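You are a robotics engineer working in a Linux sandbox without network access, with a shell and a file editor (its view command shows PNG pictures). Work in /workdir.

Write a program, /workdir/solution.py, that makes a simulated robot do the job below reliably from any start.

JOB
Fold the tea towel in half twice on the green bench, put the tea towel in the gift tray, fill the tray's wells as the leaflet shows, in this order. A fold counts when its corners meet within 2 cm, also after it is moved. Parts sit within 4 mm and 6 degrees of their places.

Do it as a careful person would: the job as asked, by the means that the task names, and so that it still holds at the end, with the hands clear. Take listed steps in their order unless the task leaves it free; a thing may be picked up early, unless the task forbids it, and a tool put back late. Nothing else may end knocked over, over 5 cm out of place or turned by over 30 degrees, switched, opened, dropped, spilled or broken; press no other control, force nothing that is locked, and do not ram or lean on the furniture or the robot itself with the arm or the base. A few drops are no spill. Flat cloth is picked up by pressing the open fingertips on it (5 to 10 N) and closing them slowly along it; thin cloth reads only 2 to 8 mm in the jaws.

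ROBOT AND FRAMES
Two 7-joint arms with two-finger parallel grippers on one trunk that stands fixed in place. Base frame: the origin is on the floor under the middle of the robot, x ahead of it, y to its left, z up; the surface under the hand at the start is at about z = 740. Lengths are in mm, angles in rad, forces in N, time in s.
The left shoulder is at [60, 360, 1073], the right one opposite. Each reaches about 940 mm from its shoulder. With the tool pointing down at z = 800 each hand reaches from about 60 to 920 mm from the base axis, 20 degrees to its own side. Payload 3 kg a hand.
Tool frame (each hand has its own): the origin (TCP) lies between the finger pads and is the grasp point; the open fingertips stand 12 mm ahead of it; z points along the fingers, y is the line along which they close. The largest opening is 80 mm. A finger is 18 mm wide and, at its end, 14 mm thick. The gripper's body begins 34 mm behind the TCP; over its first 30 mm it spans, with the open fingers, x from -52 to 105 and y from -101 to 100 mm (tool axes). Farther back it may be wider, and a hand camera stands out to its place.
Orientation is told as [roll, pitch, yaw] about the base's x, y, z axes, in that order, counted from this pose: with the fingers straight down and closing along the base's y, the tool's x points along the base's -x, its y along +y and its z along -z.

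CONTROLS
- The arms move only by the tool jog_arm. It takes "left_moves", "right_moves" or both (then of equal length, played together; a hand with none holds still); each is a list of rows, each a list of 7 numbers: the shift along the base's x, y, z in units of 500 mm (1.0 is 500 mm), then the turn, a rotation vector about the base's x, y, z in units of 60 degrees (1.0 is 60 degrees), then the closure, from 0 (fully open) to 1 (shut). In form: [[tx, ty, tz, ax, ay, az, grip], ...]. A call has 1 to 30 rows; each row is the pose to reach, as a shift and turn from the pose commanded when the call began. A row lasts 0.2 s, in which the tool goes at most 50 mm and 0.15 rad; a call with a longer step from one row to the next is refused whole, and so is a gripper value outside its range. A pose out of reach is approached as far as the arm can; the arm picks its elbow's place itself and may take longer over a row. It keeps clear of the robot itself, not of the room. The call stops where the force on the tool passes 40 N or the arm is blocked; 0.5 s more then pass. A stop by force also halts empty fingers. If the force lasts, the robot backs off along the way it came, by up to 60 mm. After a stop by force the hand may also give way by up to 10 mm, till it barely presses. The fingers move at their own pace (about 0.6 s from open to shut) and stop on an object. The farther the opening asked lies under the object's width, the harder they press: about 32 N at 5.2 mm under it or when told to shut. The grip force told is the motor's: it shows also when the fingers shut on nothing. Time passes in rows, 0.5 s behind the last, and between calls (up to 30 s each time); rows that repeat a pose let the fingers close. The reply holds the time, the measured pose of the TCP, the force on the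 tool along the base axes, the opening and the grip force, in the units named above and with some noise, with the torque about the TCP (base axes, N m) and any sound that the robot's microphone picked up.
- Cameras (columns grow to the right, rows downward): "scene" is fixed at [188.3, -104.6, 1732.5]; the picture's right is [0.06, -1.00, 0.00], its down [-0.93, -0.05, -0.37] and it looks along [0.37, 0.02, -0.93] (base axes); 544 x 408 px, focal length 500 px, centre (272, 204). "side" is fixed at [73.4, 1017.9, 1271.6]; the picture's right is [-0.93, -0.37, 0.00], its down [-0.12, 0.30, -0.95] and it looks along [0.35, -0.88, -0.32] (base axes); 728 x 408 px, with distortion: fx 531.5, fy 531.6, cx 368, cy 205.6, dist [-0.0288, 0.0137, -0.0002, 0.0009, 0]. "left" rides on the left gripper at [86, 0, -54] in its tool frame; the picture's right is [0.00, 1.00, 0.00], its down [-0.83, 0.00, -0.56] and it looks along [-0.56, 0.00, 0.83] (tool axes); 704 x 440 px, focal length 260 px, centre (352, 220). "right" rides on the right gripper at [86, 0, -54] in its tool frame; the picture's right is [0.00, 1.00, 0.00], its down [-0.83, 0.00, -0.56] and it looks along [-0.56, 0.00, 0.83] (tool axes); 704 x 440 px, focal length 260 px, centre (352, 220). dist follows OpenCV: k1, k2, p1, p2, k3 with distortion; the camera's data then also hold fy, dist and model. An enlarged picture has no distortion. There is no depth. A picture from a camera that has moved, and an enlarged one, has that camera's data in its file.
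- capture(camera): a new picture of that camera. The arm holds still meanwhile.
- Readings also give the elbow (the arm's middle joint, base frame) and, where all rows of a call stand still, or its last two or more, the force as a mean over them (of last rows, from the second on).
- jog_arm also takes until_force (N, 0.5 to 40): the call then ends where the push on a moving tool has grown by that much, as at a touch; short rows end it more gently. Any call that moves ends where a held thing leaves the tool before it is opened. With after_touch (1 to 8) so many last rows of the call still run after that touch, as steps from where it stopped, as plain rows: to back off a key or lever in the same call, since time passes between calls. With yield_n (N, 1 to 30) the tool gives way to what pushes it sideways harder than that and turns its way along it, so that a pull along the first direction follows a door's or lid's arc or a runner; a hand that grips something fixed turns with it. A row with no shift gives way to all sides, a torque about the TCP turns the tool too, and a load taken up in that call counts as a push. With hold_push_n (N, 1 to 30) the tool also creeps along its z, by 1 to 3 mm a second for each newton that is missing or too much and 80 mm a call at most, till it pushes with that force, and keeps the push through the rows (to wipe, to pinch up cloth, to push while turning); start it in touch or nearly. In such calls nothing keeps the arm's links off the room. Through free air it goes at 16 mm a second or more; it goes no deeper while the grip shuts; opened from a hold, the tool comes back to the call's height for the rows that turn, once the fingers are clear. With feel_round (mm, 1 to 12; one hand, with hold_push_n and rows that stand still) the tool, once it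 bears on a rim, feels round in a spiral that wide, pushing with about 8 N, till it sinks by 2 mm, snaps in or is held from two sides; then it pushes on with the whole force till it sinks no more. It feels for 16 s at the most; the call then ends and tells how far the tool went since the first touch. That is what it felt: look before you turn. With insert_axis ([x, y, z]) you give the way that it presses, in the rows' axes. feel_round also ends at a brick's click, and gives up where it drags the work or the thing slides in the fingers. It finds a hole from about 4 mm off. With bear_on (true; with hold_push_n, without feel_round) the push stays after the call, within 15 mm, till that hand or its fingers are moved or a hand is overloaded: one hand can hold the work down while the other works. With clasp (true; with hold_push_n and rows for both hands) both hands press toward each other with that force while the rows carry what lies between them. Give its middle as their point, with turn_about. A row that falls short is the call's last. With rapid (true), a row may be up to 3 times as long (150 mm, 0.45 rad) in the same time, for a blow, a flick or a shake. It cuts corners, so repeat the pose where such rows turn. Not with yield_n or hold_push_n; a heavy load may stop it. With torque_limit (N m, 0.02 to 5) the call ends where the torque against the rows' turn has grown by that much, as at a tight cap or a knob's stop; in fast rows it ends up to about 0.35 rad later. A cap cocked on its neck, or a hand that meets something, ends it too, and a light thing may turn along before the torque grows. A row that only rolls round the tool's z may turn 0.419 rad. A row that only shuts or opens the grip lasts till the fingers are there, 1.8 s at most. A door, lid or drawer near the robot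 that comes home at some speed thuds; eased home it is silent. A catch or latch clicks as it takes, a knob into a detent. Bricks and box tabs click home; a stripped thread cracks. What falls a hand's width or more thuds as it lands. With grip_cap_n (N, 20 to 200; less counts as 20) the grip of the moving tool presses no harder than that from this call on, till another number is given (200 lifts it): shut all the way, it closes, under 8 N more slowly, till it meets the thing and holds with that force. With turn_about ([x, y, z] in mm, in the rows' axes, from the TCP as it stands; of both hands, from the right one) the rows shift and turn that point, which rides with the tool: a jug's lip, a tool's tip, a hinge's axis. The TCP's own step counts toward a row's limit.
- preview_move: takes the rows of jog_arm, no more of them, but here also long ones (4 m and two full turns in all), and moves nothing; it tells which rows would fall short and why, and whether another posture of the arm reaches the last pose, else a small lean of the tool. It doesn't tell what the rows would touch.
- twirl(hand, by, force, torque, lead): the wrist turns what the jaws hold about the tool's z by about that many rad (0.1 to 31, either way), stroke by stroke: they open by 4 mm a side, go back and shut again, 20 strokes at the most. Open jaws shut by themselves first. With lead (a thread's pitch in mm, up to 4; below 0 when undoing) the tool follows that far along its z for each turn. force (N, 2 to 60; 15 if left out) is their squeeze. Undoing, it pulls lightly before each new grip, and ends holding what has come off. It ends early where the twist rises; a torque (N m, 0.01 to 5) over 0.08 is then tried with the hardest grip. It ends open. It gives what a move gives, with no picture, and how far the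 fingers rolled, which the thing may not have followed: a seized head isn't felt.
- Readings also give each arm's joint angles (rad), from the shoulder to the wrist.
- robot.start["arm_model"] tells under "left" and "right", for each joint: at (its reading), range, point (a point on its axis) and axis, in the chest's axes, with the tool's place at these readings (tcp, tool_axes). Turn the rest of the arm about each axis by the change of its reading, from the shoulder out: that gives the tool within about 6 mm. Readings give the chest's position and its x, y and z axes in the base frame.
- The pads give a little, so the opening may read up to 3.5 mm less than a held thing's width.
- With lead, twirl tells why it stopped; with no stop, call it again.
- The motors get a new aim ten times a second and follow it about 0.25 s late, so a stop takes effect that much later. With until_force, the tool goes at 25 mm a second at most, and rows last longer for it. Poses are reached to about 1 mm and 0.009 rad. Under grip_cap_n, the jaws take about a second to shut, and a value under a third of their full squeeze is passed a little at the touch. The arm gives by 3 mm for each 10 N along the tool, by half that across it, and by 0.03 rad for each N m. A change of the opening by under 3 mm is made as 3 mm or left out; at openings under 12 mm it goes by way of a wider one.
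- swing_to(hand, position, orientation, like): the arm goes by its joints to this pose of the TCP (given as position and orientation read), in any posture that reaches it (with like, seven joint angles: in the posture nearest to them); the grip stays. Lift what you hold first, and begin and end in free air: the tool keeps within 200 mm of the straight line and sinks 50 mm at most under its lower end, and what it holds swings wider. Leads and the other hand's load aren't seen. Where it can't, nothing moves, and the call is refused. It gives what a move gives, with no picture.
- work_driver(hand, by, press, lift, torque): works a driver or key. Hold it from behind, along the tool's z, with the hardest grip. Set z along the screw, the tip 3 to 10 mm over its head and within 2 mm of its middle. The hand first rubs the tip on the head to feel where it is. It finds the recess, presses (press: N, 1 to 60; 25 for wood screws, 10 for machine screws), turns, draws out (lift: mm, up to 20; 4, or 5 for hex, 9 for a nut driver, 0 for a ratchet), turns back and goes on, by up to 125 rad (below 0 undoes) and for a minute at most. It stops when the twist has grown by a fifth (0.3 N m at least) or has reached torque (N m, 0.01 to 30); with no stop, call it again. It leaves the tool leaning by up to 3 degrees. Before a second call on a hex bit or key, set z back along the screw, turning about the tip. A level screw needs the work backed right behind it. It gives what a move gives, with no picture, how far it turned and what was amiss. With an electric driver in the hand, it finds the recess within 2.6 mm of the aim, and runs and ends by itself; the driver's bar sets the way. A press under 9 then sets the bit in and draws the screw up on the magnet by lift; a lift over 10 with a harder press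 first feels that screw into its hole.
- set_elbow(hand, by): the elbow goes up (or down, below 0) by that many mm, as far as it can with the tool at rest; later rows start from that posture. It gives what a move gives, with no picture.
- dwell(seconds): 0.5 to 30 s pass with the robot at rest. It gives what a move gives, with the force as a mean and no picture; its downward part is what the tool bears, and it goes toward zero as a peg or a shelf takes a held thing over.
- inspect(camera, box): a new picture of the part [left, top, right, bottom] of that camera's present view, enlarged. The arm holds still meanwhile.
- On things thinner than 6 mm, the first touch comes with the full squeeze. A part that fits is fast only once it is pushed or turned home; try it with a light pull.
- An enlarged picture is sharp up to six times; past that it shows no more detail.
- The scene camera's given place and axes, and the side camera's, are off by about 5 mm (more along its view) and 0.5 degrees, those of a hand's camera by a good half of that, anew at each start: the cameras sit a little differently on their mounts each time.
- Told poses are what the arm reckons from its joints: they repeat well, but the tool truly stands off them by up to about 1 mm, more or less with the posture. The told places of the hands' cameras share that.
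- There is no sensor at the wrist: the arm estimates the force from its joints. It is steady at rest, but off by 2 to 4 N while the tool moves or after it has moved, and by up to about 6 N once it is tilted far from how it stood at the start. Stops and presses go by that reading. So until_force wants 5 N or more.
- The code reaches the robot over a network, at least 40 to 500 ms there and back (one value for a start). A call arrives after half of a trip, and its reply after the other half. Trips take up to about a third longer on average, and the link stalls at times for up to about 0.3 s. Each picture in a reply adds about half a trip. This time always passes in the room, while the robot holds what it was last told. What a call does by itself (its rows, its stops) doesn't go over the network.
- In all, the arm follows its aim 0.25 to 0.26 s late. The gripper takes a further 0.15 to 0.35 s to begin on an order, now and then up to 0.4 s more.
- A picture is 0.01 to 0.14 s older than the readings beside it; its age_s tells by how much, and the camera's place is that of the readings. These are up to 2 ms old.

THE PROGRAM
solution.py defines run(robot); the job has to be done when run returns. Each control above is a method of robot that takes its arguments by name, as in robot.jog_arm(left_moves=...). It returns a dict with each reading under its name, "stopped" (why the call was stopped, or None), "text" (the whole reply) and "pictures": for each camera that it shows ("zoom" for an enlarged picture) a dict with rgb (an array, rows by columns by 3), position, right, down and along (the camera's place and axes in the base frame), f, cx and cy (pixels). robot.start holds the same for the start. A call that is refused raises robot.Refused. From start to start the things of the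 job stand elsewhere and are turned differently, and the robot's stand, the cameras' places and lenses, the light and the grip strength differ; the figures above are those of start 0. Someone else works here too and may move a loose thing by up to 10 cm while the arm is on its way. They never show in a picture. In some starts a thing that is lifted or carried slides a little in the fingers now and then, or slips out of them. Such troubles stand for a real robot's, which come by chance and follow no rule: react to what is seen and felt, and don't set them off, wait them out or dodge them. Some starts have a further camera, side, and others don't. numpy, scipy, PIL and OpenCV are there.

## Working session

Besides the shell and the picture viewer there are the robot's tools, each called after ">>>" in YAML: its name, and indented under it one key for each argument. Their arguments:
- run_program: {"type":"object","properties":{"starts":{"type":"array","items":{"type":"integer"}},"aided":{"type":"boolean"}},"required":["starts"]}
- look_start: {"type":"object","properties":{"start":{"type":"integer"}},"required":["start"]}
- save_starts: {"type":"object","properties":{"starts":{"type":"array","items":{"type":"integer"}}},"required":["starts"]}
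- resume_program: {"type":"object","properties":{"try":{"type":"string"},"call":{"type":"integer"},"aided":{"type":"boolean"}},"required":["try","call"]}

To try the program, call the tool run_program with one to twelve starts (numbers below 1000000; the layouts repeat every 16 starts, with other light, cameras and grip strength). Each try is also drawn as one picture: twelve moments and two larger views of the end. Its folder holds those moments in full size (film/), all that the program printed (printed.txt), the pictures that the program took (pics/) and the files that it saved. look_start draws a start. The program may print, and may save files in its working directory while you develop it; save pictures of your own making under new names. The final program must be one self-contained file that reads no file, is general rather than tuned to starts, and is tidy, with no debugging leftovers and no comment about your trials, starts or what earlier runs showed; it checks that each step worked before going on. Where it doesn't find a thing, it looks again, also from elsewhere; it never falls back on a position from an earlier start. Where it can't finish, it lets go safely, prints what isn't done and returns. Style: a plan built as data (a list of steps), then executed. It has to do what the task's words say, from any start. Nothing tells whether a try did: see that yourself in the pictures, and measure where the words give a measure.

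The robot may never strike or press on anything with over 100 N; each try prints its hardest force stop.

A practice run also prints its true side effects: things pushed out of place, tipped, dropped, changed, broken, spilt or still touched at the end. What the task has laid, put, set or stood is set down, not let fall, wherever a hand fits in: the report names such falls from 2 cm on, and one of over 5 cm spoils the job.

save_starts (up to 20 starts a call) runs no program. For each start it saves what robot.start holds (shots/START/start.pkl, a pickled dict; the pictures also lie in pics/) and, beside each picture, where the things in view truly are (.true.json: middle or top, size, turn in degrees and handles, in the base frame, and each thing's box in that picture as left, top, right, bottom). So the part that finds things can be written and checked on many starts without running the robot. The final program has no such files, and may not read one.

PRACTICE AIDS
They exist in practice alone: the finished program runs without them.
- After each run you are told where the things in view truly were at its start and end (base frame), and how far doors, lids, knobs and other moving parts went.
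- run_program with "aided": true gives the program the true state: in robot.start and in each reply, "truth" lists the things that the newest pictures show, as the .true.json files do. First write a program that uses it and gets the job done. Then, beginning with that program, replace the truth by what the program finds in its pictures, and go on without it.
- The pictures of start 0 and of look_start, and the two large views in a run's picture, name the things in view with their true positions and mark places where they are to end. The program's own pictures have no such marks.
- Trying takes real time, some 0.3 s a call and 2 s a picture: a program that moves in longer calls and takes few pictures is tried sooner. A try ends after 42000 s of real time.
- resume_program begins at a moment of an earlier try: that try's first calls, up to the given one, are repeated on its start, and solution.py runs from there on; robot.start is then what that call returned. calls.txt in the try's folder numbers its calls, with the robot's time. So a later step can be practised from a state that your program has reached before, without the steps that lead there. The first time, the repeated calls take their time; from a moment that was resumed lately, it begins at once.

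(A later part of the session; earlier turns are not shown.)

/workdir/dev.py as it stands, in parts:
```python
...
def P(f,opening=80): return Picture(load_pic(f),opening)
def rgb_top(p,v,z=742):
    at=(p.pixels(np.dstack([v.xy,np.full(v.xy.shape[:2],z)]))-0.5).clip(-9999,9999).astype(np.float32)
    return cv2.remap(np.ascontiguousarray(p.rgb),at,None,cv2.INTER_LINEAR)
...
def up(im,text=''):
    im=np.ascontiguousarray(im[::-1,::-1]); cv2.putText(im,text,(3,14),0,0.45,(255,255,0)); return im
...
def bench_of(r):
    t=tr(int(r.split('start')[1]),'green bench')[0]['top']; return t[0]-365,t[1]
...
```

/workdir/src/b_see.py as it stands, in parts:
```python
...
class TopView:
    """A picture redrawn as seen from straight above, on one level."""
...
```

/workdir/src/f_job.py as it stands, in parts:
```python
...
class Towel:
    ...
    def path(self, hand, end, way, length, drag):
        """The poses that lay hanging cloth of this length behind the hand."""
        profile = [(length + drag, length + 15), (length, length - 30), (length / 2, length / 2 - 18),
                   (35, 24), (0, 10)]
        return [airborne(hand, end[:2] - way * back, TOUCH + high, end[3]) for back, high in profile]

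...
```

>>> run_program:
  starts: [208,209,210,211,212,213,214,215,216,217,218,219]

```text
start 208: the program ran to its end; ended at 7442 s after 2907 calls; force stops 9, the hardest at 75 N; side effects: none; picture: runs/167_start208/film.png
truly, at the start (base frame, mm): tea towel middle [498.0, 166.0, 758.0], its own corners [[425.0, 120.0, 741.0], [477.0, 52.0, 741.0], [504.0, 241.0, 741.0], [437.0, 270.0, 742.0]], 26% lying open; green bench top [695.0, -50.0, 740.0], turned 90.0 degrees; gift tray top [500.0, -293.0, 744.0], turned 90.0 degrees; copper cup middle [760.0, -293.0, 770.0], turned -135.0 degrees; copper cup middle [707.0, -94.0, 770.0], turned 84.0 degrees; tea tin middle [729.0, -210.0, 775.0], turned -135.0 degrees; pocket flask middle [740.0, -417.0, 820.0], turned -178.0 degrees; gift tray middle [500.0, -330.0, 757.0], turned -90.0 degrees
truly, at the end (base frame, mm): tea towel middle [498.0, -307.0, 750.0], its own corners [[384.0, -248.0, 757.0], [390.0, -237.0, 745.0], [390.0, -235.0, 746.0], [393.0, -237.0, 748.0]], 25% lying open; green bench top [695.0, -50.0, 740.0], turned 90.0 degrees; gift tray top [500.0, -293.0, 744.0], turned 90.0 degrees; copper cup middle [399.0, -433.0, 774.0], turned -136.0 degrees; copper cup middle [467.0, -432.0, 774.0], turned 81.0 degrees; tea tin middle [534.0, -433.0, 779.0], turned -139.0 degrees; pocket flask middle [603.0, -431.0, 824.0], turned -174.0 degrees; gift tray middle [500.0, -330.0, 757.0], turned -90.0 degrees
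Could not stand the parts clear of the folding place: the copper cup is not between the fingers.
While spreading the towel: the towel does not lie as expected.
While spreading the towel: the towel does not lie as expected.
While spreading the towel: the towel does not lie as expected.
While spreading the towel: no corner of the towel is where it should lie.
Could not put the towel in the tray: after the move to the tray the corners do not meet.
Could not fold the towel in half again: the fingers have not got both layers of the side.
Could not fold the towel in half again: the fingers have not got both layers of the side.
Could not fold the towel in half again: after the second fold the corners do not meet.
Could not fold the towel in half again: after the second fold the corners do not meet.
Could not fold the towel in half again: after the second fold the towel measures 236 by 207 mm.
Could not fold the towel in half again: after the second fold the corners do not meet.
Could not fold the towel in half again: after the second fold a corner stands 20 mm high.
The job is done.

start 209: the program ran to its end; ended at 943 s after 421 calls; force stops 1, the hardest at 63 N; side effects: none; picture: runs/167_start209/film.png
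truly, at the start (base frame, mm): tea towel middle [582.0, 227.0, 761.0], its own corners [[524.0, 174.0, 741.0], [620.0, 85.0, 760.0], [581.0, 300.0, 741.0], [516.0, 327.0, 741.0]], 23% lying open; green bench top [695.0, 50.0, 740.0], turned 90.0 degrees; gift tray top [500.0, -193.0, 744.0], turned 90.0 degrees; copper cup middle [716.0, -289.0, 770.0], turned -160.0 degrees; copper cup middle [691.0, -25.0, 770.0], turned 61.0 degrees; tea tin middle [722.0, -112.0, 775.0], turned 131.0 degrees; pocket flask middle [613.0, 61.0, 820.0], turned 61.0 degrees; gift tray middle [500.0, -230.0, 757.0], turned -90.0 degrees; gift leaflet middle [940.0, -72.0, 873.0], turned -89.0 degrees
truly, at the end (base frame, mm): tea towel middle [500.0, -203.0, 750.0], its own corners [[395.0, -130.0, 747.0], [394.0, -122.0, 753.0], [392.0, -135.0, 753.0], [397.0, -130.0, 745.0]], 25% lying open; green bench top [695.0, 50.0, 740.0], turned 90.0 degrees; gift tray top [500.0, -194.0, 744.0], turned 90.0 degrees; copper cup middle [399.0, -333.0, 774.0], turned -156.0 degrees; copper cup middle [467.0, -333.0, 774.0], turned 60.0 degrees; tea tin middle [535.0, -332.0, 779.0], turned 132.0 degrees; pocket flask middle [603.0, -333.0, 824.0], turned 61.0 degrees; gift tray middle [500.0, -231.0, 757.0], turned -90.0 degrees
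The job is done.

start 210: the program ran to its end; ended at 6862 s after 2912 calls; force stops 120, the hardest at 65 N; side effects: gt towel on the floor; picture: runs/167_start210/film.png
truly, at the start (base frame, mm): tea towel middle [666.0, 248.0, 759.0], its own corners [[600.0, 189.0, 741.0], [662.0, 140.0, 741.0], [646.0, 372.0, 741.0], [665.0, 402.0, 741.0]], 25% lying open; green bench top [795.0, 50.0, 740.0], turned 90.0 degrees; gift tray top [600.0, -193.0, 744.0], turned 90.0 degrees; copper cup middle [806.0, -86.0, 770.0], turned -12.0 degrees; copper cup middle [777.0, 85.0, 770.0], turned -46.0 degrees; tea tin middle [791.0, -182.0, 775.0], turned -96.0 degrees; pocket flask middle [907.0, -266.0, 820.0], turned -160.0 degrees; gift tray middle [600.0, -230.0, 757.0], turned -90.0 degrees
truly, at the end (base frame, mm): tea towel middle [398.0, 235.0, 13.0], its own corners [[334.0, 477.0, 4.0], [361.0, 254.0, 12.0], [439.0, -21.0, 11.0], [327.0, 239.0, 17.0]], 25% lying open; green bench top [795.0, 50.0, 740.0], turned 90.0 degrees; gift tray top [600.0, -193.0, 744.0], turned 90.0 degrees; copper cup middle [699.0, -519.0, 770.0], turned -13.0 degrees; copper cup middle [789.0, -519.0, 770.0], turned -79.0 degrees; tea tin middle [609.0, -519.0, 775.0], turned -97.0 degrees; pocket flask middle [489.0, -519.0, 820.0], turned -159.0 degrees; gift tray middle [600.0, -230.0, 757.0], turned -90.0 degrees
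le spreading the towel: the towel does not come between the fingers.
While spreading the towel: the towel does not come between the fingers.
While spreading the towel: the towel does not come between the fingers.
While spreading the towel: the towel does not come between the fingers.
While spreading the towel: the towel does not come between the fingers.
While spreading the towel: the towel does not come between the fingers.
While spreading the towel: the towel does not come between the fingers.
While spreading the towel: the towel does not come between the fingers.
While spreading the towel: the towel does not come between the fingers.
While spreading the towel: the towel does not come between the fingers.
While spreading the towel: the towel does not come between the fingers.
While spreading the towel: the towel does not come between the fingers.
While spreading the towel: the towel does not come between the fingers.
While spreading the towel: the towel does not come between the fingers.
While spreading the towel: the towel does not come between the fingers.
While spreading the towel: the towel does not come between the fingers.
While spreading the towel: the towel does not come between the fingers.
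While spreading the towel: the towel does not come between the fingers.
While spreading the towel: the towel does not come between the fingers.
While spreading the towel: the towel does not come between the fingers.
While spreading the towel: the towel does not come between the fingers.
While spreading the towel: the towel does not come between the fingers.
While spreading the towel: the towel does not come between the fingers.
While spreading the towel: the towel does not come between the fingers.
While spreading the towel: the towel does not come between the fingers.
While spreading the towel: the towel does not come between the fingers.
While spreading the towel: the towel does not come between the fingers.
While spreading the towel: the towel does not come between the fingers.
While spreading the towel: the towel does not come between the fingers.
While spreading the towel: the towel does not come between the fingers.
Could not spread the towel: the towel does not come to lie flat.
Not done: spread the towel; fold the towel in half; fold the towel in half again; find the tray again; put the towel in the tray; stand the pocket flask in well 1; stand the tea tin in well 2; stand the copper cup in well 3; stand the copper cup in well 4; take the hands clear

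start 211: the program ran to its end; ended at 1895 s after 722 calls; force stops 0; side effects: none; picture: runs/167_start211/film.png
truly, at the start (base frame, mm): tea towel middle [570.0, 185.0, 756.0], its own corners [[531.0, 103.0, 741.0], [623.0, 82.0, 741.0], [521.0, 299.0, 741.0], [490.0, 235.0, 743.0]], 27% lying open; green bench top [795.0, 0.0, 740.0], turned 90.0 degrees; gift tray top [600.0, -243.0, 744.0], turned 90.0 degrees; copper cup middle [926.0, -311.0, 770.0], turned -48.0 degrees; copper cup middle [694.0, -3.0, 770.0], turned 41.0 degrees; tea tin middle [827.0, -456.0, 775.0], turned 28.0 degrees; pocket flask middle [841.0, -196.0, 820.0], turned 140.0 degrees; gift tray middle [600.0, -280.0, 757.0], turned -90.0 degrees
truly, at the end (base frame, mm): tea towel middle [595.0, -245.0, 750.0], its own corners [[488.0, -185.0, 756.0], [479.0, -186.0, 745.0], [478.0, -183.0, 746.0], [488.0, -179.0, 753.0]], 25% lying open; green bench top [795.0, 0.0, 740.0], turned 90.0 degrees; gift tray top [601.0, -243.0, 744.0], turned 90.0 degrees; copper cup middle [567.0, -383.0, 774.0], turned -53.0 degrees; copper cup middle [500.0, -383.0, 774.0], turned 66.0 degrees; tea tin middle [635.0, -383.0, 779.0], turned 27.0 degrees; pocket flask middle [703.0, -383.0, 824.0], turned 138.0 degrees; gift tray middle [601.0, -280.0, 757.0], turned -90.0 degrees
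Could not fold the towel in half again: the fingers have not got both layers of the side.
The job is done.

start 212: the program ran to its end; ended at 1469 s after 530 calls; force stops 4, the hardest at 69 N; side effects: gt towel on the floor; picture: runs/167_start212/film.png
truly, at the start (base frame, mm): tea towel middle [423.0, 206.0, 757.0], its own corners [[384.0, 122.0, 741.0], [470.0, 91.0, 741.0], [375.0, 312.0, 741.0], [327.0, 231.0, 748.0]], 29% lying open; green bench top [595.0, 50.0, 740.0], turned 90.0 degrees; gift tray top [400.0, -193.0, 744.0], turned 90.0 degrees; copper cup middle [655.0, -164.0, 770.0], turned 138.0 degrees; copper cup middle [638.0, 12.0, 770.0], turned -98.0 degrees; tea tin middle [488.0, -8.0, 775.0], turned 15.0 degrees; pocket flask middle [665.0, -290.0, 820.0], turned -115.0 degrees; gift tray middle [400.0, -230.0, 757.0], turned -90.0 degrees; gift leaflet middle [842.0, -63.0, 873.0], turned -93.0 degrees
truly, at the end (base frame, mm): tea towel middle [192.0, 448.0, 13.0], its own corners [[89.0, 606.0, 6.0], [153.0, 342.0, 42.0], [175.0, 255.0, 3.0], [137.0, 469.0, 1.0]], 27% lying open; green bench top [595.0, 50.0, 740.0], turned 90.0 degrees; gift tray top [400.0, -193.0, 744.0], turned 90.0 degrees; copper cup middle [655.0, -164.0, 770.0], turned 138.0 degrees; copper cup middle [443.0, -516.0, 770.0], turned -96.0 degrees; tea tin middle [352.0, -516.0, 775.0], turned 16.0 degrees; pocket flask middle [665.0, -290.0, 820.0], turned -115.0 degrees; gift tray middle [400.0, -230.0, 757.0], turned -90.0 degrees
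Could not fold the towel in half again: after the second fold the corners do not meet.
Could not fold the towel in half again: after the second fold the corners do not meet.
While spreading the towel: the left hand stayed 339 mm short: None.
Could not spread the towel: the towel is nowhere to be seen.
Could not spread the towel: the towel is nowhere to be seen.
Could not spread the towel: the towel is nowhere to be seen.
Could not spread the towel: the towel is nowhere to be seen.
Not done: spread the towel; fold the towel in half; fold the towel in half again; find the tray again; put the towel in the tray; stand the pocket flask in well 1; stand the tea tin in well 2; stand the copper cup in well 3; stand the copper cup in well 4; take the hands clear

start 213: the program ran to its end; ended at 412 s after 197 calls; force stops 0; side effects: none; picture: runs/167_start213/film.png
truly, at the start (base frame, mm): tea towel middle [630.0, 260.0, 760.0], its own corners [[572.0, 206.0, 741.0], [625.0, 151.0, 745.0], [634.0, 377.0, 741.0], [561.0, 389.0, 741.0]], 26% lying open; green bench top [745.0, 0.0, 740.0], turned 90.0 degrees; gift tray top [550.0, -243.0, 744.0], turned 90.0 degrees; copper cup middle [668.0, 50.0, 770.0], turned -118.0 degrees; copper cup middle [748.0, -81.0, 770.0], turned 30.0 degrees; tea tin middle [806.0, 41.0, 775.0], turned -99.0 degrees; pocket flask middle [802.0, -286.0, 820.0], turned 8.0 degrees; gift tray middle [550.0, -280.0, 757.0], turned -90.0 degrees
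truly, at the end (base frame, mm): tea towel middle [630.0, 260.0, 760.0], its own corners [[572.0, 206.0, 741.0], [625.0, 151.0, 745.0], [634.0, 377.0, 741.0], [561.0, 389.0, 741.0]], 26% lying open; green bench top [745.0, 0.0, 740.0], turned 90.0 degrees; gift tray top [550.0, -243.0, 744.0], turned 90.0 degrees; copper cup middle [650.0, -567.0, 770.0], turned -120.0 degrees; copper cup middle [561.0, -567.0, 770.0], turned 31.0 degrees; tea tin middle [841.0, 102.0, 775.0], turned -97.0 degrees; pocket flask middle [441.0, -566.0, 820.0], turned 8.0 degrees; gift tray middle [550.0, -280.0, 757.0], turned -90.0 degrees
Could not stand the parts clear of the folding place: the tea tin is not between the fingers.
Could not stand the parts clear of the folding place: the hand has no room to stand a part aside.
Could not stand the parts clear of the folding place: the hand has no room to stand a part aside.
Could not stand the parts clear of the folding place: the hand has no room to stand a part aside.
Could not stand the parts clear of the folding place: the hand has no room to stand a part aside.
Could not stand the parts clear of the folding place: the hand has no room to stand a part aside.
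Not done: stand the parts clear of the folding place; spread the towel; fold the towel in half; fold the towel in half again; find the tray again; put the towel in the tray; stand the pocket flask in well 1; stand the tea tin in well 2; stand the copper cup in well 3; stand the copper cup in well 4; take the hands clear

start 214: the program ran to its end; ended at 1047 s after 426 calls; force stops 0; side effects: none; picture: runs/167_start214/film.png
truly, at the start (base frame, mm): tea towel middle [489.0, 155.0, 758.0], its own corners [[401.0, 120.0, 741.0], [460.0, 44.0, 741.0], [520.0, 268.0, 741.0], [532.0, 320.0, 741.0]], 28% lying open; green bench top [695.0, -50.0, 740.0], turned 90.0 degrees; gift tray top [500.0, -293.0, 744.0], turned 90.0 degrees; copper cup middle [791.0, -48.0, 770.0], turned 67.0 degrees; copper cup middle [595.0, -82.0, 770.0], turned 21.0 degrees; tea tin middle [729.0, -366.0, 775.0], turned -179.0 degrees; pocket flask middle [743.0, -196.0, 820.0], turned 31.0 degrees; gift tray middle [500.0, -330.0, 757.0], turned -90.0 degrees
truly, at the end (base frame, mm): tea towel middle [494.0, -306.0, 750.0], its own corners [[385.0, -232.0, 753.0], [386.0, -239.0, 745.0], [388.0, -236.0, 750.0], [385.0, -232.0, 752.0]], 25% lying open; green bench top [695.0, -50.0, 740.0], turned 90.0 degrees; gift tray top [500.0, -293.0, 744.0], turned 90.0 degrees; copper cup middle [398.0, -433.0, 774.0], turned 67.0 degrees; copper cup middle [467.0, -432.0, 774.0], turned 16.0 degrees; tea tin middle [534.0, -432.0, 779.0], turned -175.0 degrees; pocket flask middle [602.0, -432.0, 824.0], turned 32.0 degrees; gift tray middle [500.0, -330.0, 757.0], turned -90.0 degrees
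The job is done.

start 215: the program ran to its end; ended at 2998 s after 1236 calls; force stops 4, the hardest at 56 N; side effects: none; picture: runs/167_start215/film.png
truly, at the start (base frame, mm): tea towel middle [551.0, 345.0, 758.0], its own corners [[474.0, 295.0, 741.0], [547.0, 245.0, 741.0], [571.0, 463.0, 741.0], [491.0, 441.0, 748.0]], 27% lying open; green bench top [645.0, 100.0, 740.0], turned 90.0 degrees; gift tray top [450.0, -143.0, 744.0], turned 90.0 degrees; copper cup middle [656.0, -18.0, 770.0], turned 32.0 degrees; copper cup middle [499.0, 68.0, 770.0], turned -149.0 degrees; tea tin middle [680.0, -127.0, 775.0], turned 78.0 degrees; pocket flask middle [647.0, -230.0, 820.0], turned -120.0 degrees; gift tray middle [450.0, -180.0, 757.0], turned -90.0 degrees; gift leaflet middle [871.0, 72.0, 873.0], turned -81.0 degrees
truly, at the end (base frame, mm): tea towel middle [451.0, -155.0, 750.0], its own corners [[341.0, -85.0, 758.0], [340.0, -95.0, 746.0], [341.0, -93.0, 748.0], [346.0, -79.0, 745.0]], 24% lying open; green bench top [645.0, 100.0, 740.0], turned 90.0 degrees; gift tray top [451.0, -143.0, 744.0], turned 90.0 degrees; copper cup middle [418.0, -283.0, 774.0], turned 32.0 degrees; copper cup middle [349.0, -282.0, 774.0], turned -149.0 degrees; tea tin middle [486.0, -282.0, 779.0], turned 79.0 degrees; pocket flask middle [554.0, -281.0, 824.0], turned -123.0 degrees; gift tray middle [451.0, -180.0, 757.0], turned -90.0 degrees
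Could not fold the towel in half again: the fingers have not got both layers of the side.
Could not fold the towel in half again: the fingers have not got both layers of the side.
While spreading the towel: the towel has slipped out of the left hand.
While spreading the towel: no corner of the towel is where it should lie.
While spreading the towel: no corner of the towel is where it should lie.
While spreading the towel: no corner of the towel is where it should lie.
Could not stand the tea tin in well 2: the right hand stayed 213 mm short: out of reach.
The job is done.

start 216: the program ran to its end; ended at 949 s after 435 calls; force stops 1, the hardest at 40 N; side effects: none; picture: runs/167_start216/film.png
truly, at the start (base frame, mm): tea towel middle [589.0, 252.0, 759.0], its own corners [[551.0, 177.0, 741.0], [627.0, 156.0, 741.0], [574.0, 331.0, 741.0], [508.0, 360.0, 741.0]], 26% lying open; green bench top [745.0, 0.0, 740.0], turned 90.0 degrees; gift tray top [550.0, -243.0, 744.0], turned 90.0 degrees; copper cup middle [661.0, -61.0, 770.0], turned 137.0 degrees; copper cup middle [758.0, -226.0, 770.0], turned -139.0 degrees; tea tin middle [805.0, -10.0, 775.0], turned 116.0 degrees; pocket flask middle [777.0, -418.0, 820.0], turned 134.0 degrees; gift tray middle [550.0, -280.0, 757.0], turned -90.0 degrees
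truly, at the end (base frame, mm): tea towel middle [552.0, -263.0, 749.0], its own corners [[447.0, -196.0, 753.0], [441.0, -192.0, 745.0], [442.0, -188.0, 746.0], [444.0, -191.0, 752.0]], 25% lying open; green bench top [745.0, 0.0, 740.0], turned 90.0 degrees; gift tray top [550.0, -243.0, 744.0], turned 90.0 degrees; copper cup middle [516.0, -382.0, 774.0], turned 142.0 degrees; copper cup middle [449.0, -382.0, 774.0], turned -141.0 degrees; tea tin middle [585.0, -382.0, 779.0], turned 95.0 degrees; pocket flask middle [651.0, -382.0, 824.0], turned 131.0 degrees; gift tray middle [550.0, -280.0, 757.0], turned -90.0 degrees
The job is done.

start 217: the program ran to its end; ended at 2290 s after 933 calls; force stops 0; side effects: none; picture: runs/167_start217/film.png
truly, at the start (base frame, mm): tea towel middle [618.0, 42.0, 757.0], its own corners [[529.0, 1.0, 741.0], [578.0, -73.0, 741.0], [661.0, 151.0, 741.0], [642.0, 190.0, 741.0]], 26% lying open; green bench top [795.0, -100.0, 740.0], turned 90.0 degrees; gift tray top [600.0, -343.0, 744.0], turned 90.0 degrees; copper cup middle [803.0, -203.0, 770.0], turned -45.0 degrees; copper cup middle [733.0, -113.0, 770.0], turned -43.0 degrees; tea tin middle [883.0, -505.0, 775.0], turned 59.0 degrees; pocket flask middle [805.0, -440.0, 820.0], turned 115.0 degrees
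truly, at the end (base frame, mm): tea towel middle [603.0, -349.0, 752.0], its own corners [[501.0, -272.0, 746.0], [498.0, -278.0, 762.0], [488.0, -289.0, 754.0], [501.0, -274.0, 745.0]], 24% lying open; green bench top [795.0, -100.0, 740.0], turned 90.0 degrees; gift tray top [600.0, -344.0, 744.0], turned 90.0 degrees; copper cup middle [499.0, -483.0, 774.0], turned -44.0 degrees; copper cup middle [567.0, -483.0, 774.0], turned -43.0 degrees; tea tin middle [635.0, -484.0, 779.0], turned 86.0 degrees; pocket flask middle [703.0, -482.0, 824.0], turned 111.0 degrees; gift tray middle [600.0, -381.0, 757.0], turned -90.0 degrees
Could not fold the towel in half again: the fingers have not got both layers of the side.
Could not put the towel in the tray: after the move to the tray the corners do not meet.
The job is done.

start 218: the program ran to its end; ended at 1011 s after 432 calls; force stops 0; side effects: none; picture: runs/167_start218/film.png
truly, at the start (base frame, mm): tea towel middle [442.0, 311.0, 760.0], its own corners [[369.0, 253.0, 741.0], [430.0, 189.0, 743.0], [471.0, 426.0, 741.0], [377.0, 399.0, 741.0]], 25% lying open; green bench top [645.0, 100.0, 740.0], turned 90.0 degrees; gift tray top [450.0, -143.0, 744.0], turned 90.0 degrees; copper cup middle [710.0, -24.0, 770.0], turned 68.0 degrees; copper cup middle [703.0, -132.0, 770.0], turned 119.0 degrees; tea tin middle [498.0, 55.0, 775.0], turned 158.0 degrees; pocket flask middle [541.0, 152.0, 820.0], turned -77.0 degrees; gift leaflet middle [871.0, 0.0, 873.0], turned -91.0 degrees; gift tray middle [450.0, -180.0, 757.0], turned -90.0 degrees; large mug box middle [940.0, -340.0, 840.0], turned -88.0 degrees
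truly, at the end (base frame, mm): tea towel middle [447.0, -156.0, 750.0], its own corners [[338.0, -86.0, 749.0], [341.0, -87.0, 745.0], [342.0, -86.0, 746.0], [339.0, -81.0, 749.0]], 24% lying open; green bench top [645.0, 100.0, 740.0], turned 90.0 degrees; gift tray top [450.0, -143.0, 744.0], turned 90.0 degrees; copper cup middle [416.0, -282.0, 774.0], turned 73.0 degrees; copper cup middle [348.0, -282.0, 774.0], turned 121.0 degrees; tea tin middle [484.0, -282.0, 779.0], turned -169.0 degrees; pocket flask middle [552.0, -282.0, 824.0], turned -81.0 degrees; gift tray middle [450.0, -180.0, 757.0], turned -90.0 degrees
Could not stand the parts clear of the folding place: the tea tin is not between the fingers.
The job is done.

start 219: the program ran to its end; ended at 8706 s after 3380 calls; force stops 1, the hardest at 40 N; side effects: none; picture: runs/167_start219/film.png
truly, at the start (base frame, mm): tea towel middle [606.0, 225.0, 758.0], its own corners [[545.0, 158.0, 741.0], [632.0, 135.0, 741.0], [597.0, 332.0, 741.0], [502.0, 305.0, 742.0]], 28% lying open; green bench top [795.0, -50.0, 740.0], turned 90.0 degrees; gift tray top [600.0, -293.0, 744.0], turned 90.0 degrees; copper cup middle [757.0, -24.0, 770.0], turned 55.0 degrees; copper cup middle [895.0, -396.0, 770.0], turned 104.0 degrees; tea tin middle [797.0, -208.0, 775.0], turned 108.0 degrees; pocket flask middle [798.0, -326.0, 820.0], turned 95.0 degrees; gift tray middle [600.0, -330.0, 757.0], turned -90.0 degrees; gift leaflet middle [957.0, -23.0, 873.0], turned -89.0 degrees
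truly, at the end (base frame, mm): tea towel middle [624.0, 180.0, 742.0], its own corners [[472.0, -22.0, 741.0], [781.0, -43.0, 741.0], [787.0, 411.0, 743.0], [461.0, 400.0, 741.0]], 96% lying open; green bench top [795.0, -50.0, 740.0], turned 90.0 degrees; gift tray top [600.0, -293.0, 744.0], turned 90.0 degrees; copper cup middle [638.0, -553.0, 770.0], turned 56.0 degrees; copper cup middle [487.0, -628.0, 770.0], turned 103.0 degrees; tea tin middle [698.0, -628.0, 775.0], turned 108.0 degrees; pocket flask middle [578.0, -627.0, 820.0], turned 93.0 degrees; gift tray middle [600.0, -330.0, 757.0], turned -90.0 degrees
While spreading the towel: the left hand stayed 48 mm short: stopped in row 11 (right hand): the held thing left the tool; the commanded pose is now the measured one.
Could not fold the towel in half again: after the second fold the corners do not meet.
Could not fold the towel in half again: after the second fold the corners do not meet.
Could not spread the towel: the towel does not come to lie flat.
Could not spread the towel: the towel does not come to lie flat.
Could not spread the towel: the towel does not come to lie flat.
Could not spread the towel: the towel does not come to lie flat.
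Not done: spread the towel; fold the towel in half; fold the towel in half again; find the tray again; put the towel in the tray; stand the pocket flask in well 1; stand the tea tin in well 2; stand the copper cup in well 3; stand the copper cup in well 4; take the hands clear
```

```bash
cd /workdir; ls -la --time-style=full-iso runs/167_start*/printed.txt | awk '{print $7,$9}'; ls -la --time-style=full-iso solution.py; cmp solution.py <(cat src/[a-y]_*.py) && echo same; for s in 210 212 219; do echo $s; uniq -c runs/167_start$s/printed.txt | cut -c1-200 | head -20; ls runs/167_start$s runs/167_start$s/pics | wc -l; done; ls runs/167_start219; head -5 runs/167_start219/calls.txt; ls runs/167_start219/pics | sed -n '1,12p;$p'
```

```text
14:52:33.743745440 runs/167_start208/printed.txt
11:11:49.538068322 runs/167_start209/printed.txt
12:12:36.192176456 runs/167_start210/printed.txt
11:43:10.168641128 runs/167_start211/printed.txt
11:37:18.157370992 runs/167_start212/printed.txt
10:51:45.248394306 runs/167_start213/printed.txt
11:10:54.580342691 runs/167_start214/printed.txt
12:25:28.920141753 runs/167_start215/printed.txt
11:14:55.280769407 runs/167_start216/printed.txt
11:55:43.904221916 runs/167_start217/printed.txt
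11:12:16.545064458 runs/167_start218/printed.txt
15:17:57.590260574 runs/167_start219/printed.txt
-rw-r--r-- 1 agent agent 90567 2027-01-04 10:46:51.104580755 +0000 solution.py
same
210
      1 Could not fold the towel in half again: after the second fold the corners do not meet.
      1 While spreading the towel: the left hand stayed 251 mm short: stopped in row 12 (right hand): the force on the tool passed its limit at 65 N (the readings are from after the stop) (hand on the
     26 While spreading the towel: the towel does not come between the fingers.
      1 Could not spread the towel: the towel does not come to lie flat.
     30 While spreading the towel: the towel does not come between the fingers.
      1 Could not spread the towel: the towel does not come to lie flat.
     30 While spreading the towel: the towel does not come between the fingers.
      1 Could not spread the towel: the towel does not come to lie flat.
     30 While spreading the towel: the towel does not come between the fingers.
      1 Could not spread the towel: the towel does not come to lie flat.
      1 Not done: spread the towel; fold the towel in half; fold the towel in half again; find the tray again; put the towel in the tray; stand the pocket flask in well 1; stand the tea tin in well 2;
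409
212
      2 Could not fold the towel in half again: after the second fold the corners do not meet.
      1 While spreading the towel: the left hand stayed 339 mm short: None.
      4 Could not spread the towel: the towel is nowhere to be seen.
      1 Not done: spread the towel; fold the towel in half; fold the towel in half again; find the tray again; put the towel in the tray; stand the pocket flask in well 1; stand the tea tin in well 2;
193
219
      1 While spreading the towel: the left hand stayed 48 mm short: stopped in row 11 (right hand): the held thing left the tool; the commanded pose is now the measured one.
      2 Could not fold the towel in half again: after the second fold the corners do not meet.
      4 Could not spread the towel: the towel does not come to lie flat.
      1 Not done: spread the towel; fold the towel in half; fold the towel in half again; find the tray again; put the towel in the tray; stand the pocket flask in well 1; stand the tea tin in well 2;
1087
calls.txt
film
film.png
pics
printed.txt
solution.py
1 3.2 s jog_arm
2 3.4 s capture
3 3.7 s capture
4 6.3 s jog_arm
5 11.7 s jog_arm
000_left.json
000_left.png
000_right.json
000_right.png
000_scene.json
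000_scene.png
000_side.json
000_side.png
002_left.json
002_left.png
003_right.json
003_right.png
985_right.png
```

```bash
cd /workdir && cat > ua.py <<'E'
"""views of an unaided run"""
from dev import *
def plist(r):
    L=[]
    for f in glob.glob(f'/workdir/runs/{r}/pics/*.png'):
        b=os.path.basename(f); n=int(b.split('_')[0])
        if n: j=json.load(open(f[:-4]+'.json')); L.append((n,b.split('_')[1][0],np.array(j['position']),np.array(j['right']),f))
    return sorted(L,key=lambda x:x[0])
def overviews(r): return [x for x in plist(r) if x[2][2]>1130 and x[3][1]<-.97 and x[0]>5]
def tile(r,x,step=3.0,lo=(-60,-250),hi=(450,650)):
    near,by=bench_of(r); p=P(x[4]); v=TopView(p,(near+lo[0],by+lo[1]),(near+hi[0],by+hi[1]),step=step)
    return up(np.clip(rgb_top(p,v)*1.2,0,255).astype(np.uint8),f'{x[0]}{x[1]}')
def save(ims,cols,name='v/a.png'):
    ims=list(ims); ims+=[ims[0]*0]*(-len(ims)%cols); cv2.imwrite('/workdir/'+name,np.vstack([np.hstack(ims[i:i+cols]) for i in range(0,len(ims),cols)])[...,::-1])
if __name__=='__main__':
    r=sys.argv[1]; a,b=int(sys.argv[2]),int(sys.argv[3]); cols=int(sys.argv[4]); L=(plist if 'all' in sys.argv else overviews)(r)
    L=[x for x in L if a<=x[0]<=b]; print([x[0] for x in L]); save([tile(r,x,4.0) for x in L[:36]],cols)
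E
sed -n 2p runs/167_start210/printed.txt; python ua.py 167_start210 0 480 6; cp v/a.png v/b.png;  python ua.py 167_start212 0 530 6
```

```text
While spreading the towel: the left hand stayed 251 mm short: stopped in row 12 (right hand): the force on the tool passed its limit at 65 N (the readings are from after the stop) (hand on the other arm); the commanded pose is now the measured one.
[9, 11, 14, 17, 19, 36, 39, 41, 44, 46, 66, 68, 71, 73, 75, 96, 98, 101, 103, 105, 123, 126, 128, 130, 132, 153, 155, 157, 159, 161, 164, 166]
[9, 12, 14, 17, 19, 37, 40, 42, 45, 47, 70, 72, 75, 77, 80, 101, 103, 106, 108, 110]
```

View /workdir/v/b.png

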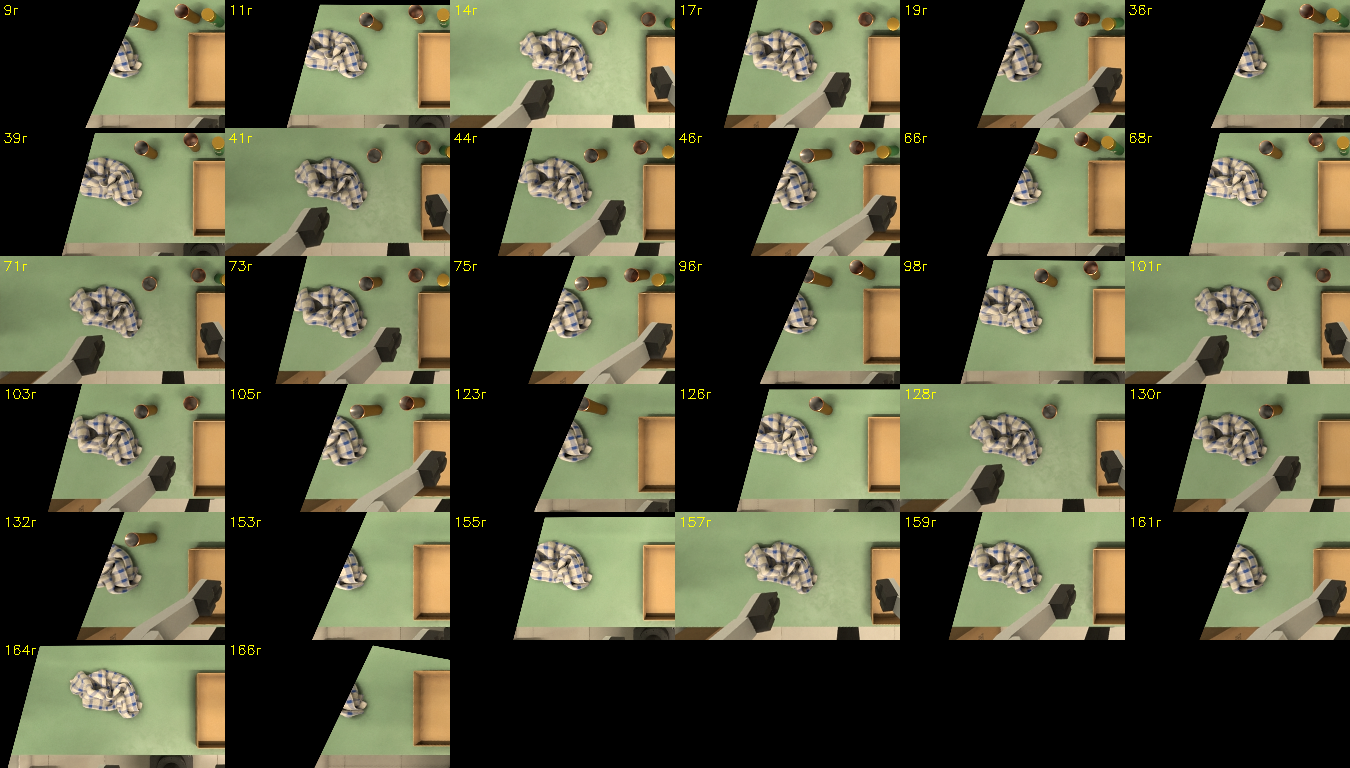

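View /workdir/v/a.png

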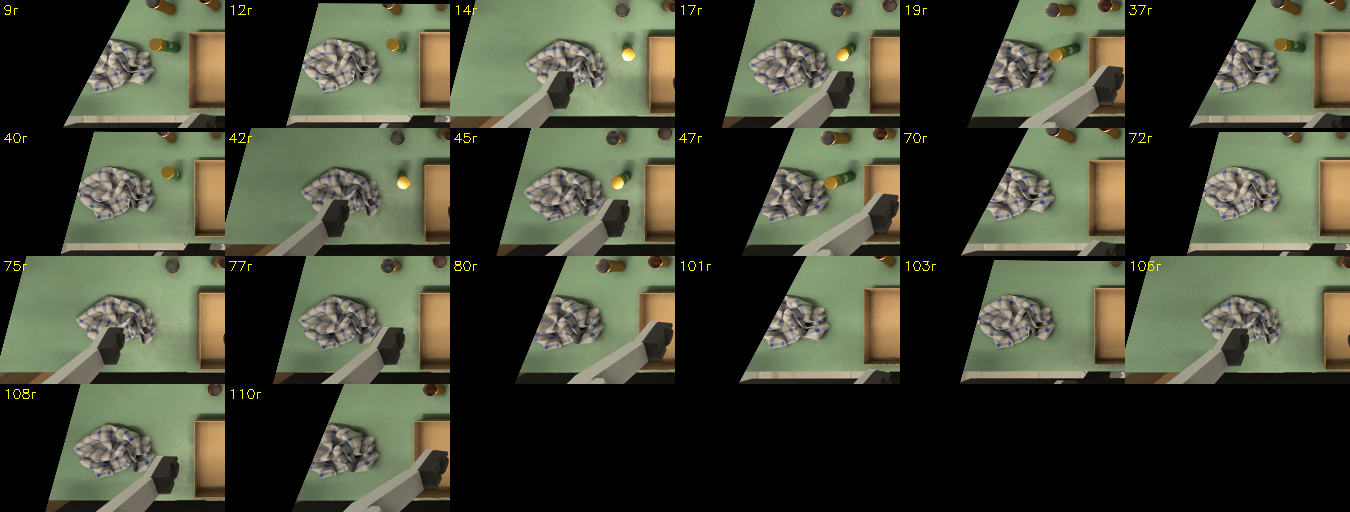

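```bash
cd /workdir && sed -i 's/x\[2\]\[2\]>1130 and x\[3\]\[1\]<-.97/x[2][2]>1100 and x[3][1]>.9/' ua.py && python ua.py 167_start210 0 400 6; cp v/a.png v/b.png;  python ua.py 167_start212 0 450 6; cat runs/167_start212/pics/110_right.json | tr -d ' \n' | cut -c1-600
```

```text
[28, 171, 200, 234, 256, 269, 275, 290, 312, 331, 376, 398]
[29, 118, 151, 188, 208, 222, 229, 243, 267, 287, 316, 368, 389, 408, 414, 428, 450]
{"position":[629.4,-428.6,1183.0],"right":[-0.1118,-0.9926,-0.047],"down":[-0.975,0.1005,0.1983],"along":[-0.192,0.068,-0.9791],"f":260.5,"cx":352.0,"cy":220.0,"age_s":0.027}
```

View /workdir/v/b.png

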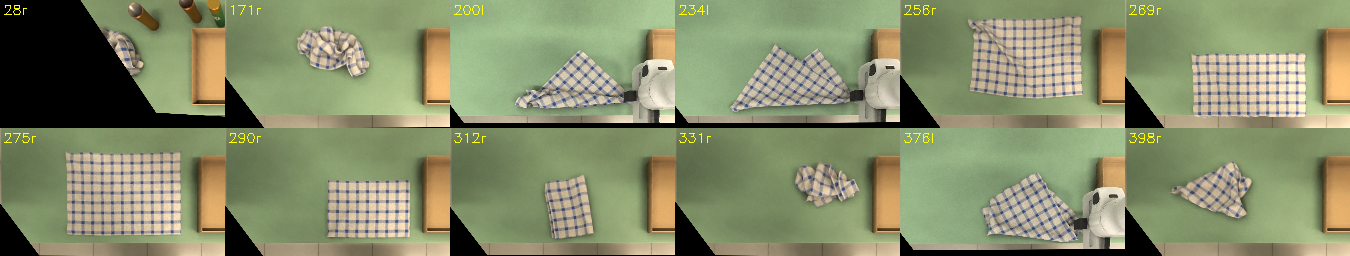

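View /workdir/v/a.png

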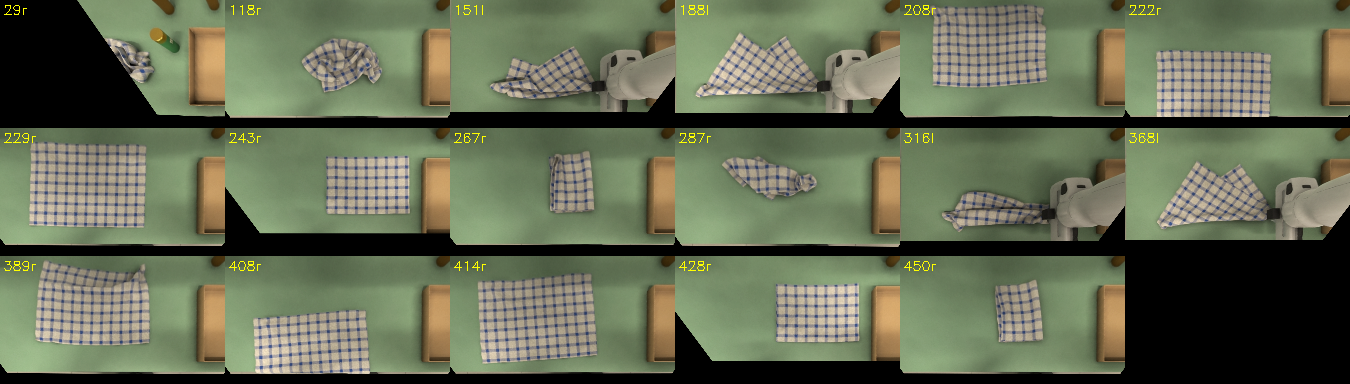

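```bash
cd /workdir; wc -l src/*.py solution.py; cat src/i_plan.py
```

```text
   243 src/a_base.py
   141 src/b_see.py
   123 src/c_parts.py
   155 src/d_cloth.py
    59 src/e_cell.py
   549 src/f_job.py
   119 src/g_fold.py
   249 src/h_pack.py
   134 src/i_plan.py
  1772 solution.py
  3544 total


class Job:
    """The steps of the plan; each one looks before it acts and checks what it has done."""

    def __init__(self, robot):
        self.cell = Cell(robot)
        self.packer = Packer(self.cell)
        self.towel = self.spreader = self.folder = self.flat = self.outline = self.relief = None
        self.attempts = 0       # at the second fold

    def look_round(self):
        self.cell.survey()
        self.packer.calibrate(self.take_stock().tray)

    def take_stock(self):
        self.relief = self.packer.survey()
        return self.relief

    def is_in_the_way(self, part):
        depth, y = part.xy[0] - self.cell.near, part.xy[1]
        return (y > self.towel.right_y - 150 or y > self.towel.tray_side - 60 and depth < 440
                or part.kind is FLASK and depth < 430 and y > self.relief.tray.compartment[1] - 200
                or (part.kind is TIN or norm(part.xy - SHOULDER['right']) > REACH + 30) and not self.is_aside(part))

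    def is_aside(self, part):
        return part.xy[1] < self.relief.tray.corners()[:, 1].min() - 70

    def clear_bench(self):
        for _ in range(2 * len(LEAFLET)):
            relief = self.take_stock()
            self.towel = Towel(self.cell, relief.tray)
            if not any(map(self.is_in_the_way, relief.parts)):
                break
            self.packer.set_aside(relief, itertools.filterfalse(self.is_aside, relief.parts), self.is_in_the_way)
        self.spreader, self.folder = Spreader(self.towel), Folder(self.towel)

    def spread(self):
        self.flat = self.spreader.spread()

    def fold_once(self):
        self.outline = self.folder.fold_once(self.flat)
        self.check_size('the first fold', SHORT, LONG / 2)

    def fold_again(self):
        self.attempts += 1
        self.outline = self.folder.fold_again(self.outline, self.slack())
        self.check_packet('the second fold', BENCH, self.slack())

    def slack(self):
        """The checks keep a margin to what the job allows; a towel that is creased from refolding gets some of it."""
        return float(np.clip(self.attempts - 2, 0, 5))

    def check_size(self, move, length, width):
        seen = self.outline.box()[2:]
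        if not (-10 < seen[0] - length < 35 and -25 < seen[1] - width < 30):
            raise Trouble(f'after {move} the towel measures {seen[0]:.0f} by {seen[1]:.0f} mm')

    def check_packet(self, move, floor, slack):
        self.check_size(move, LONG / 2, SHORT / 2)
        if not self.outline.is_neat_packet(slack) or self.outline.top_layer_shift(self.flat) > 9 + slack / 3:
            raise Trouble(f'after {move} the corners do not meet')
        height = self.towel.corner_height(self.outline, floor)
        if height > 17.5 + slack / 4:
            raise Trouble(f'after {move} a corner stands {height:.0f} mm high')

    def put_in_tray(self):
        self.outline = self.folder.put_in_tray(self.towel.packet(self.outline.middle, BENCH), self.relief.tray)
        self.check_packet('the move to the tray', TRAY_FLOOR, 9)
        if not self.relief.tray.encloses(self.outline.points):
            raise Trouble("the towel lies over the tray's wall")
        self.relief = None

    def fill_well(self, well):
        relief, kind = self.relief or self.take_stock(), LEAFLET[well]
        for _ in range(3):
            if relief.is_filled(well):
                return
            parts = [part for part in relief.loose_parts() if part.kind is kind]
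            if not parts:
                raise Trouble(f'no {kind.name} stands on the bench')
            errands = [self.packer.plan(relief, part, relief.tray.wells[well], TRAY_FLOOR) for part in parts]
            if any(errands):
                self.packer.seat(relief, min(filter(None, errands), key=Errand.lifting), well)
            else:
                crowd = [part for part in relief.loose_parts() if norm(part.xy - parts[0].xy) < 160]
                self.packer.set_aside(relief, crowd, lambda part: part.kind is not kind)
            relief = self.take_stock()
        if not relief.is_filled(well):
            raise Trouble(f'the {kind.name} does not stand in its well')

    def let_go(self):
        """Puts down whatever is held and takes the hands clear."""
        self.relief = None
        self.packer.put_back()
        if self.towel:
            self.towel.put_down()
        self.cell.rest(*HANDS)


# What a step is for, what it does, how many steps to go back where it fails, and how often.
Step = namedtuple('Step', 'goal action back tries')

PLAN = [
    Step('find the bench and the tray', Job.look_round, 0, 3),
    Step('stand the parts clear of the folding place', Job.clear_bench, 0, 6),
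    Step('spread the towel', Job.spread, 0, 4),
    Step('fold the towel in half', Job.fold_once, 1, 12),
    Step('fold the towel in half again', Job.fold_again, 2, 10),
    Step('find the tray again', Job.take_stock, 0, 3),
    Step('put the towel in the tray', Job.put_in_tray, 4, 5),
    *(Step(f'stand the {kind.name} in well {well + 1}', functools.partial(Job.fill_well, well=well), 0, 6)
      for well, kind in enumerate(LEAFLET)),
    Step('take the hands clear', Job.let_go, 0, 1),
]


def run(robot):
    job, failures, at = Job(robot), Counter(), 0
    while at < len(PLAN):
        step = PLAN[at]
        try:
            step.action(job)
            at += 1
        except (Trouble, robot.Refused) as trouble:
            print(f'Could not {step.goal}: {trouble}.')
            with contextlib.suppress(robot.Refused):
                job.let_go()
            failures[at] += 1
            if failures[at] == step.tries:
                print('Not done:', '; '.join(step.goal for step in PLAN[at:]))
                return
            at -= step.back
    print('The job is done.')
```

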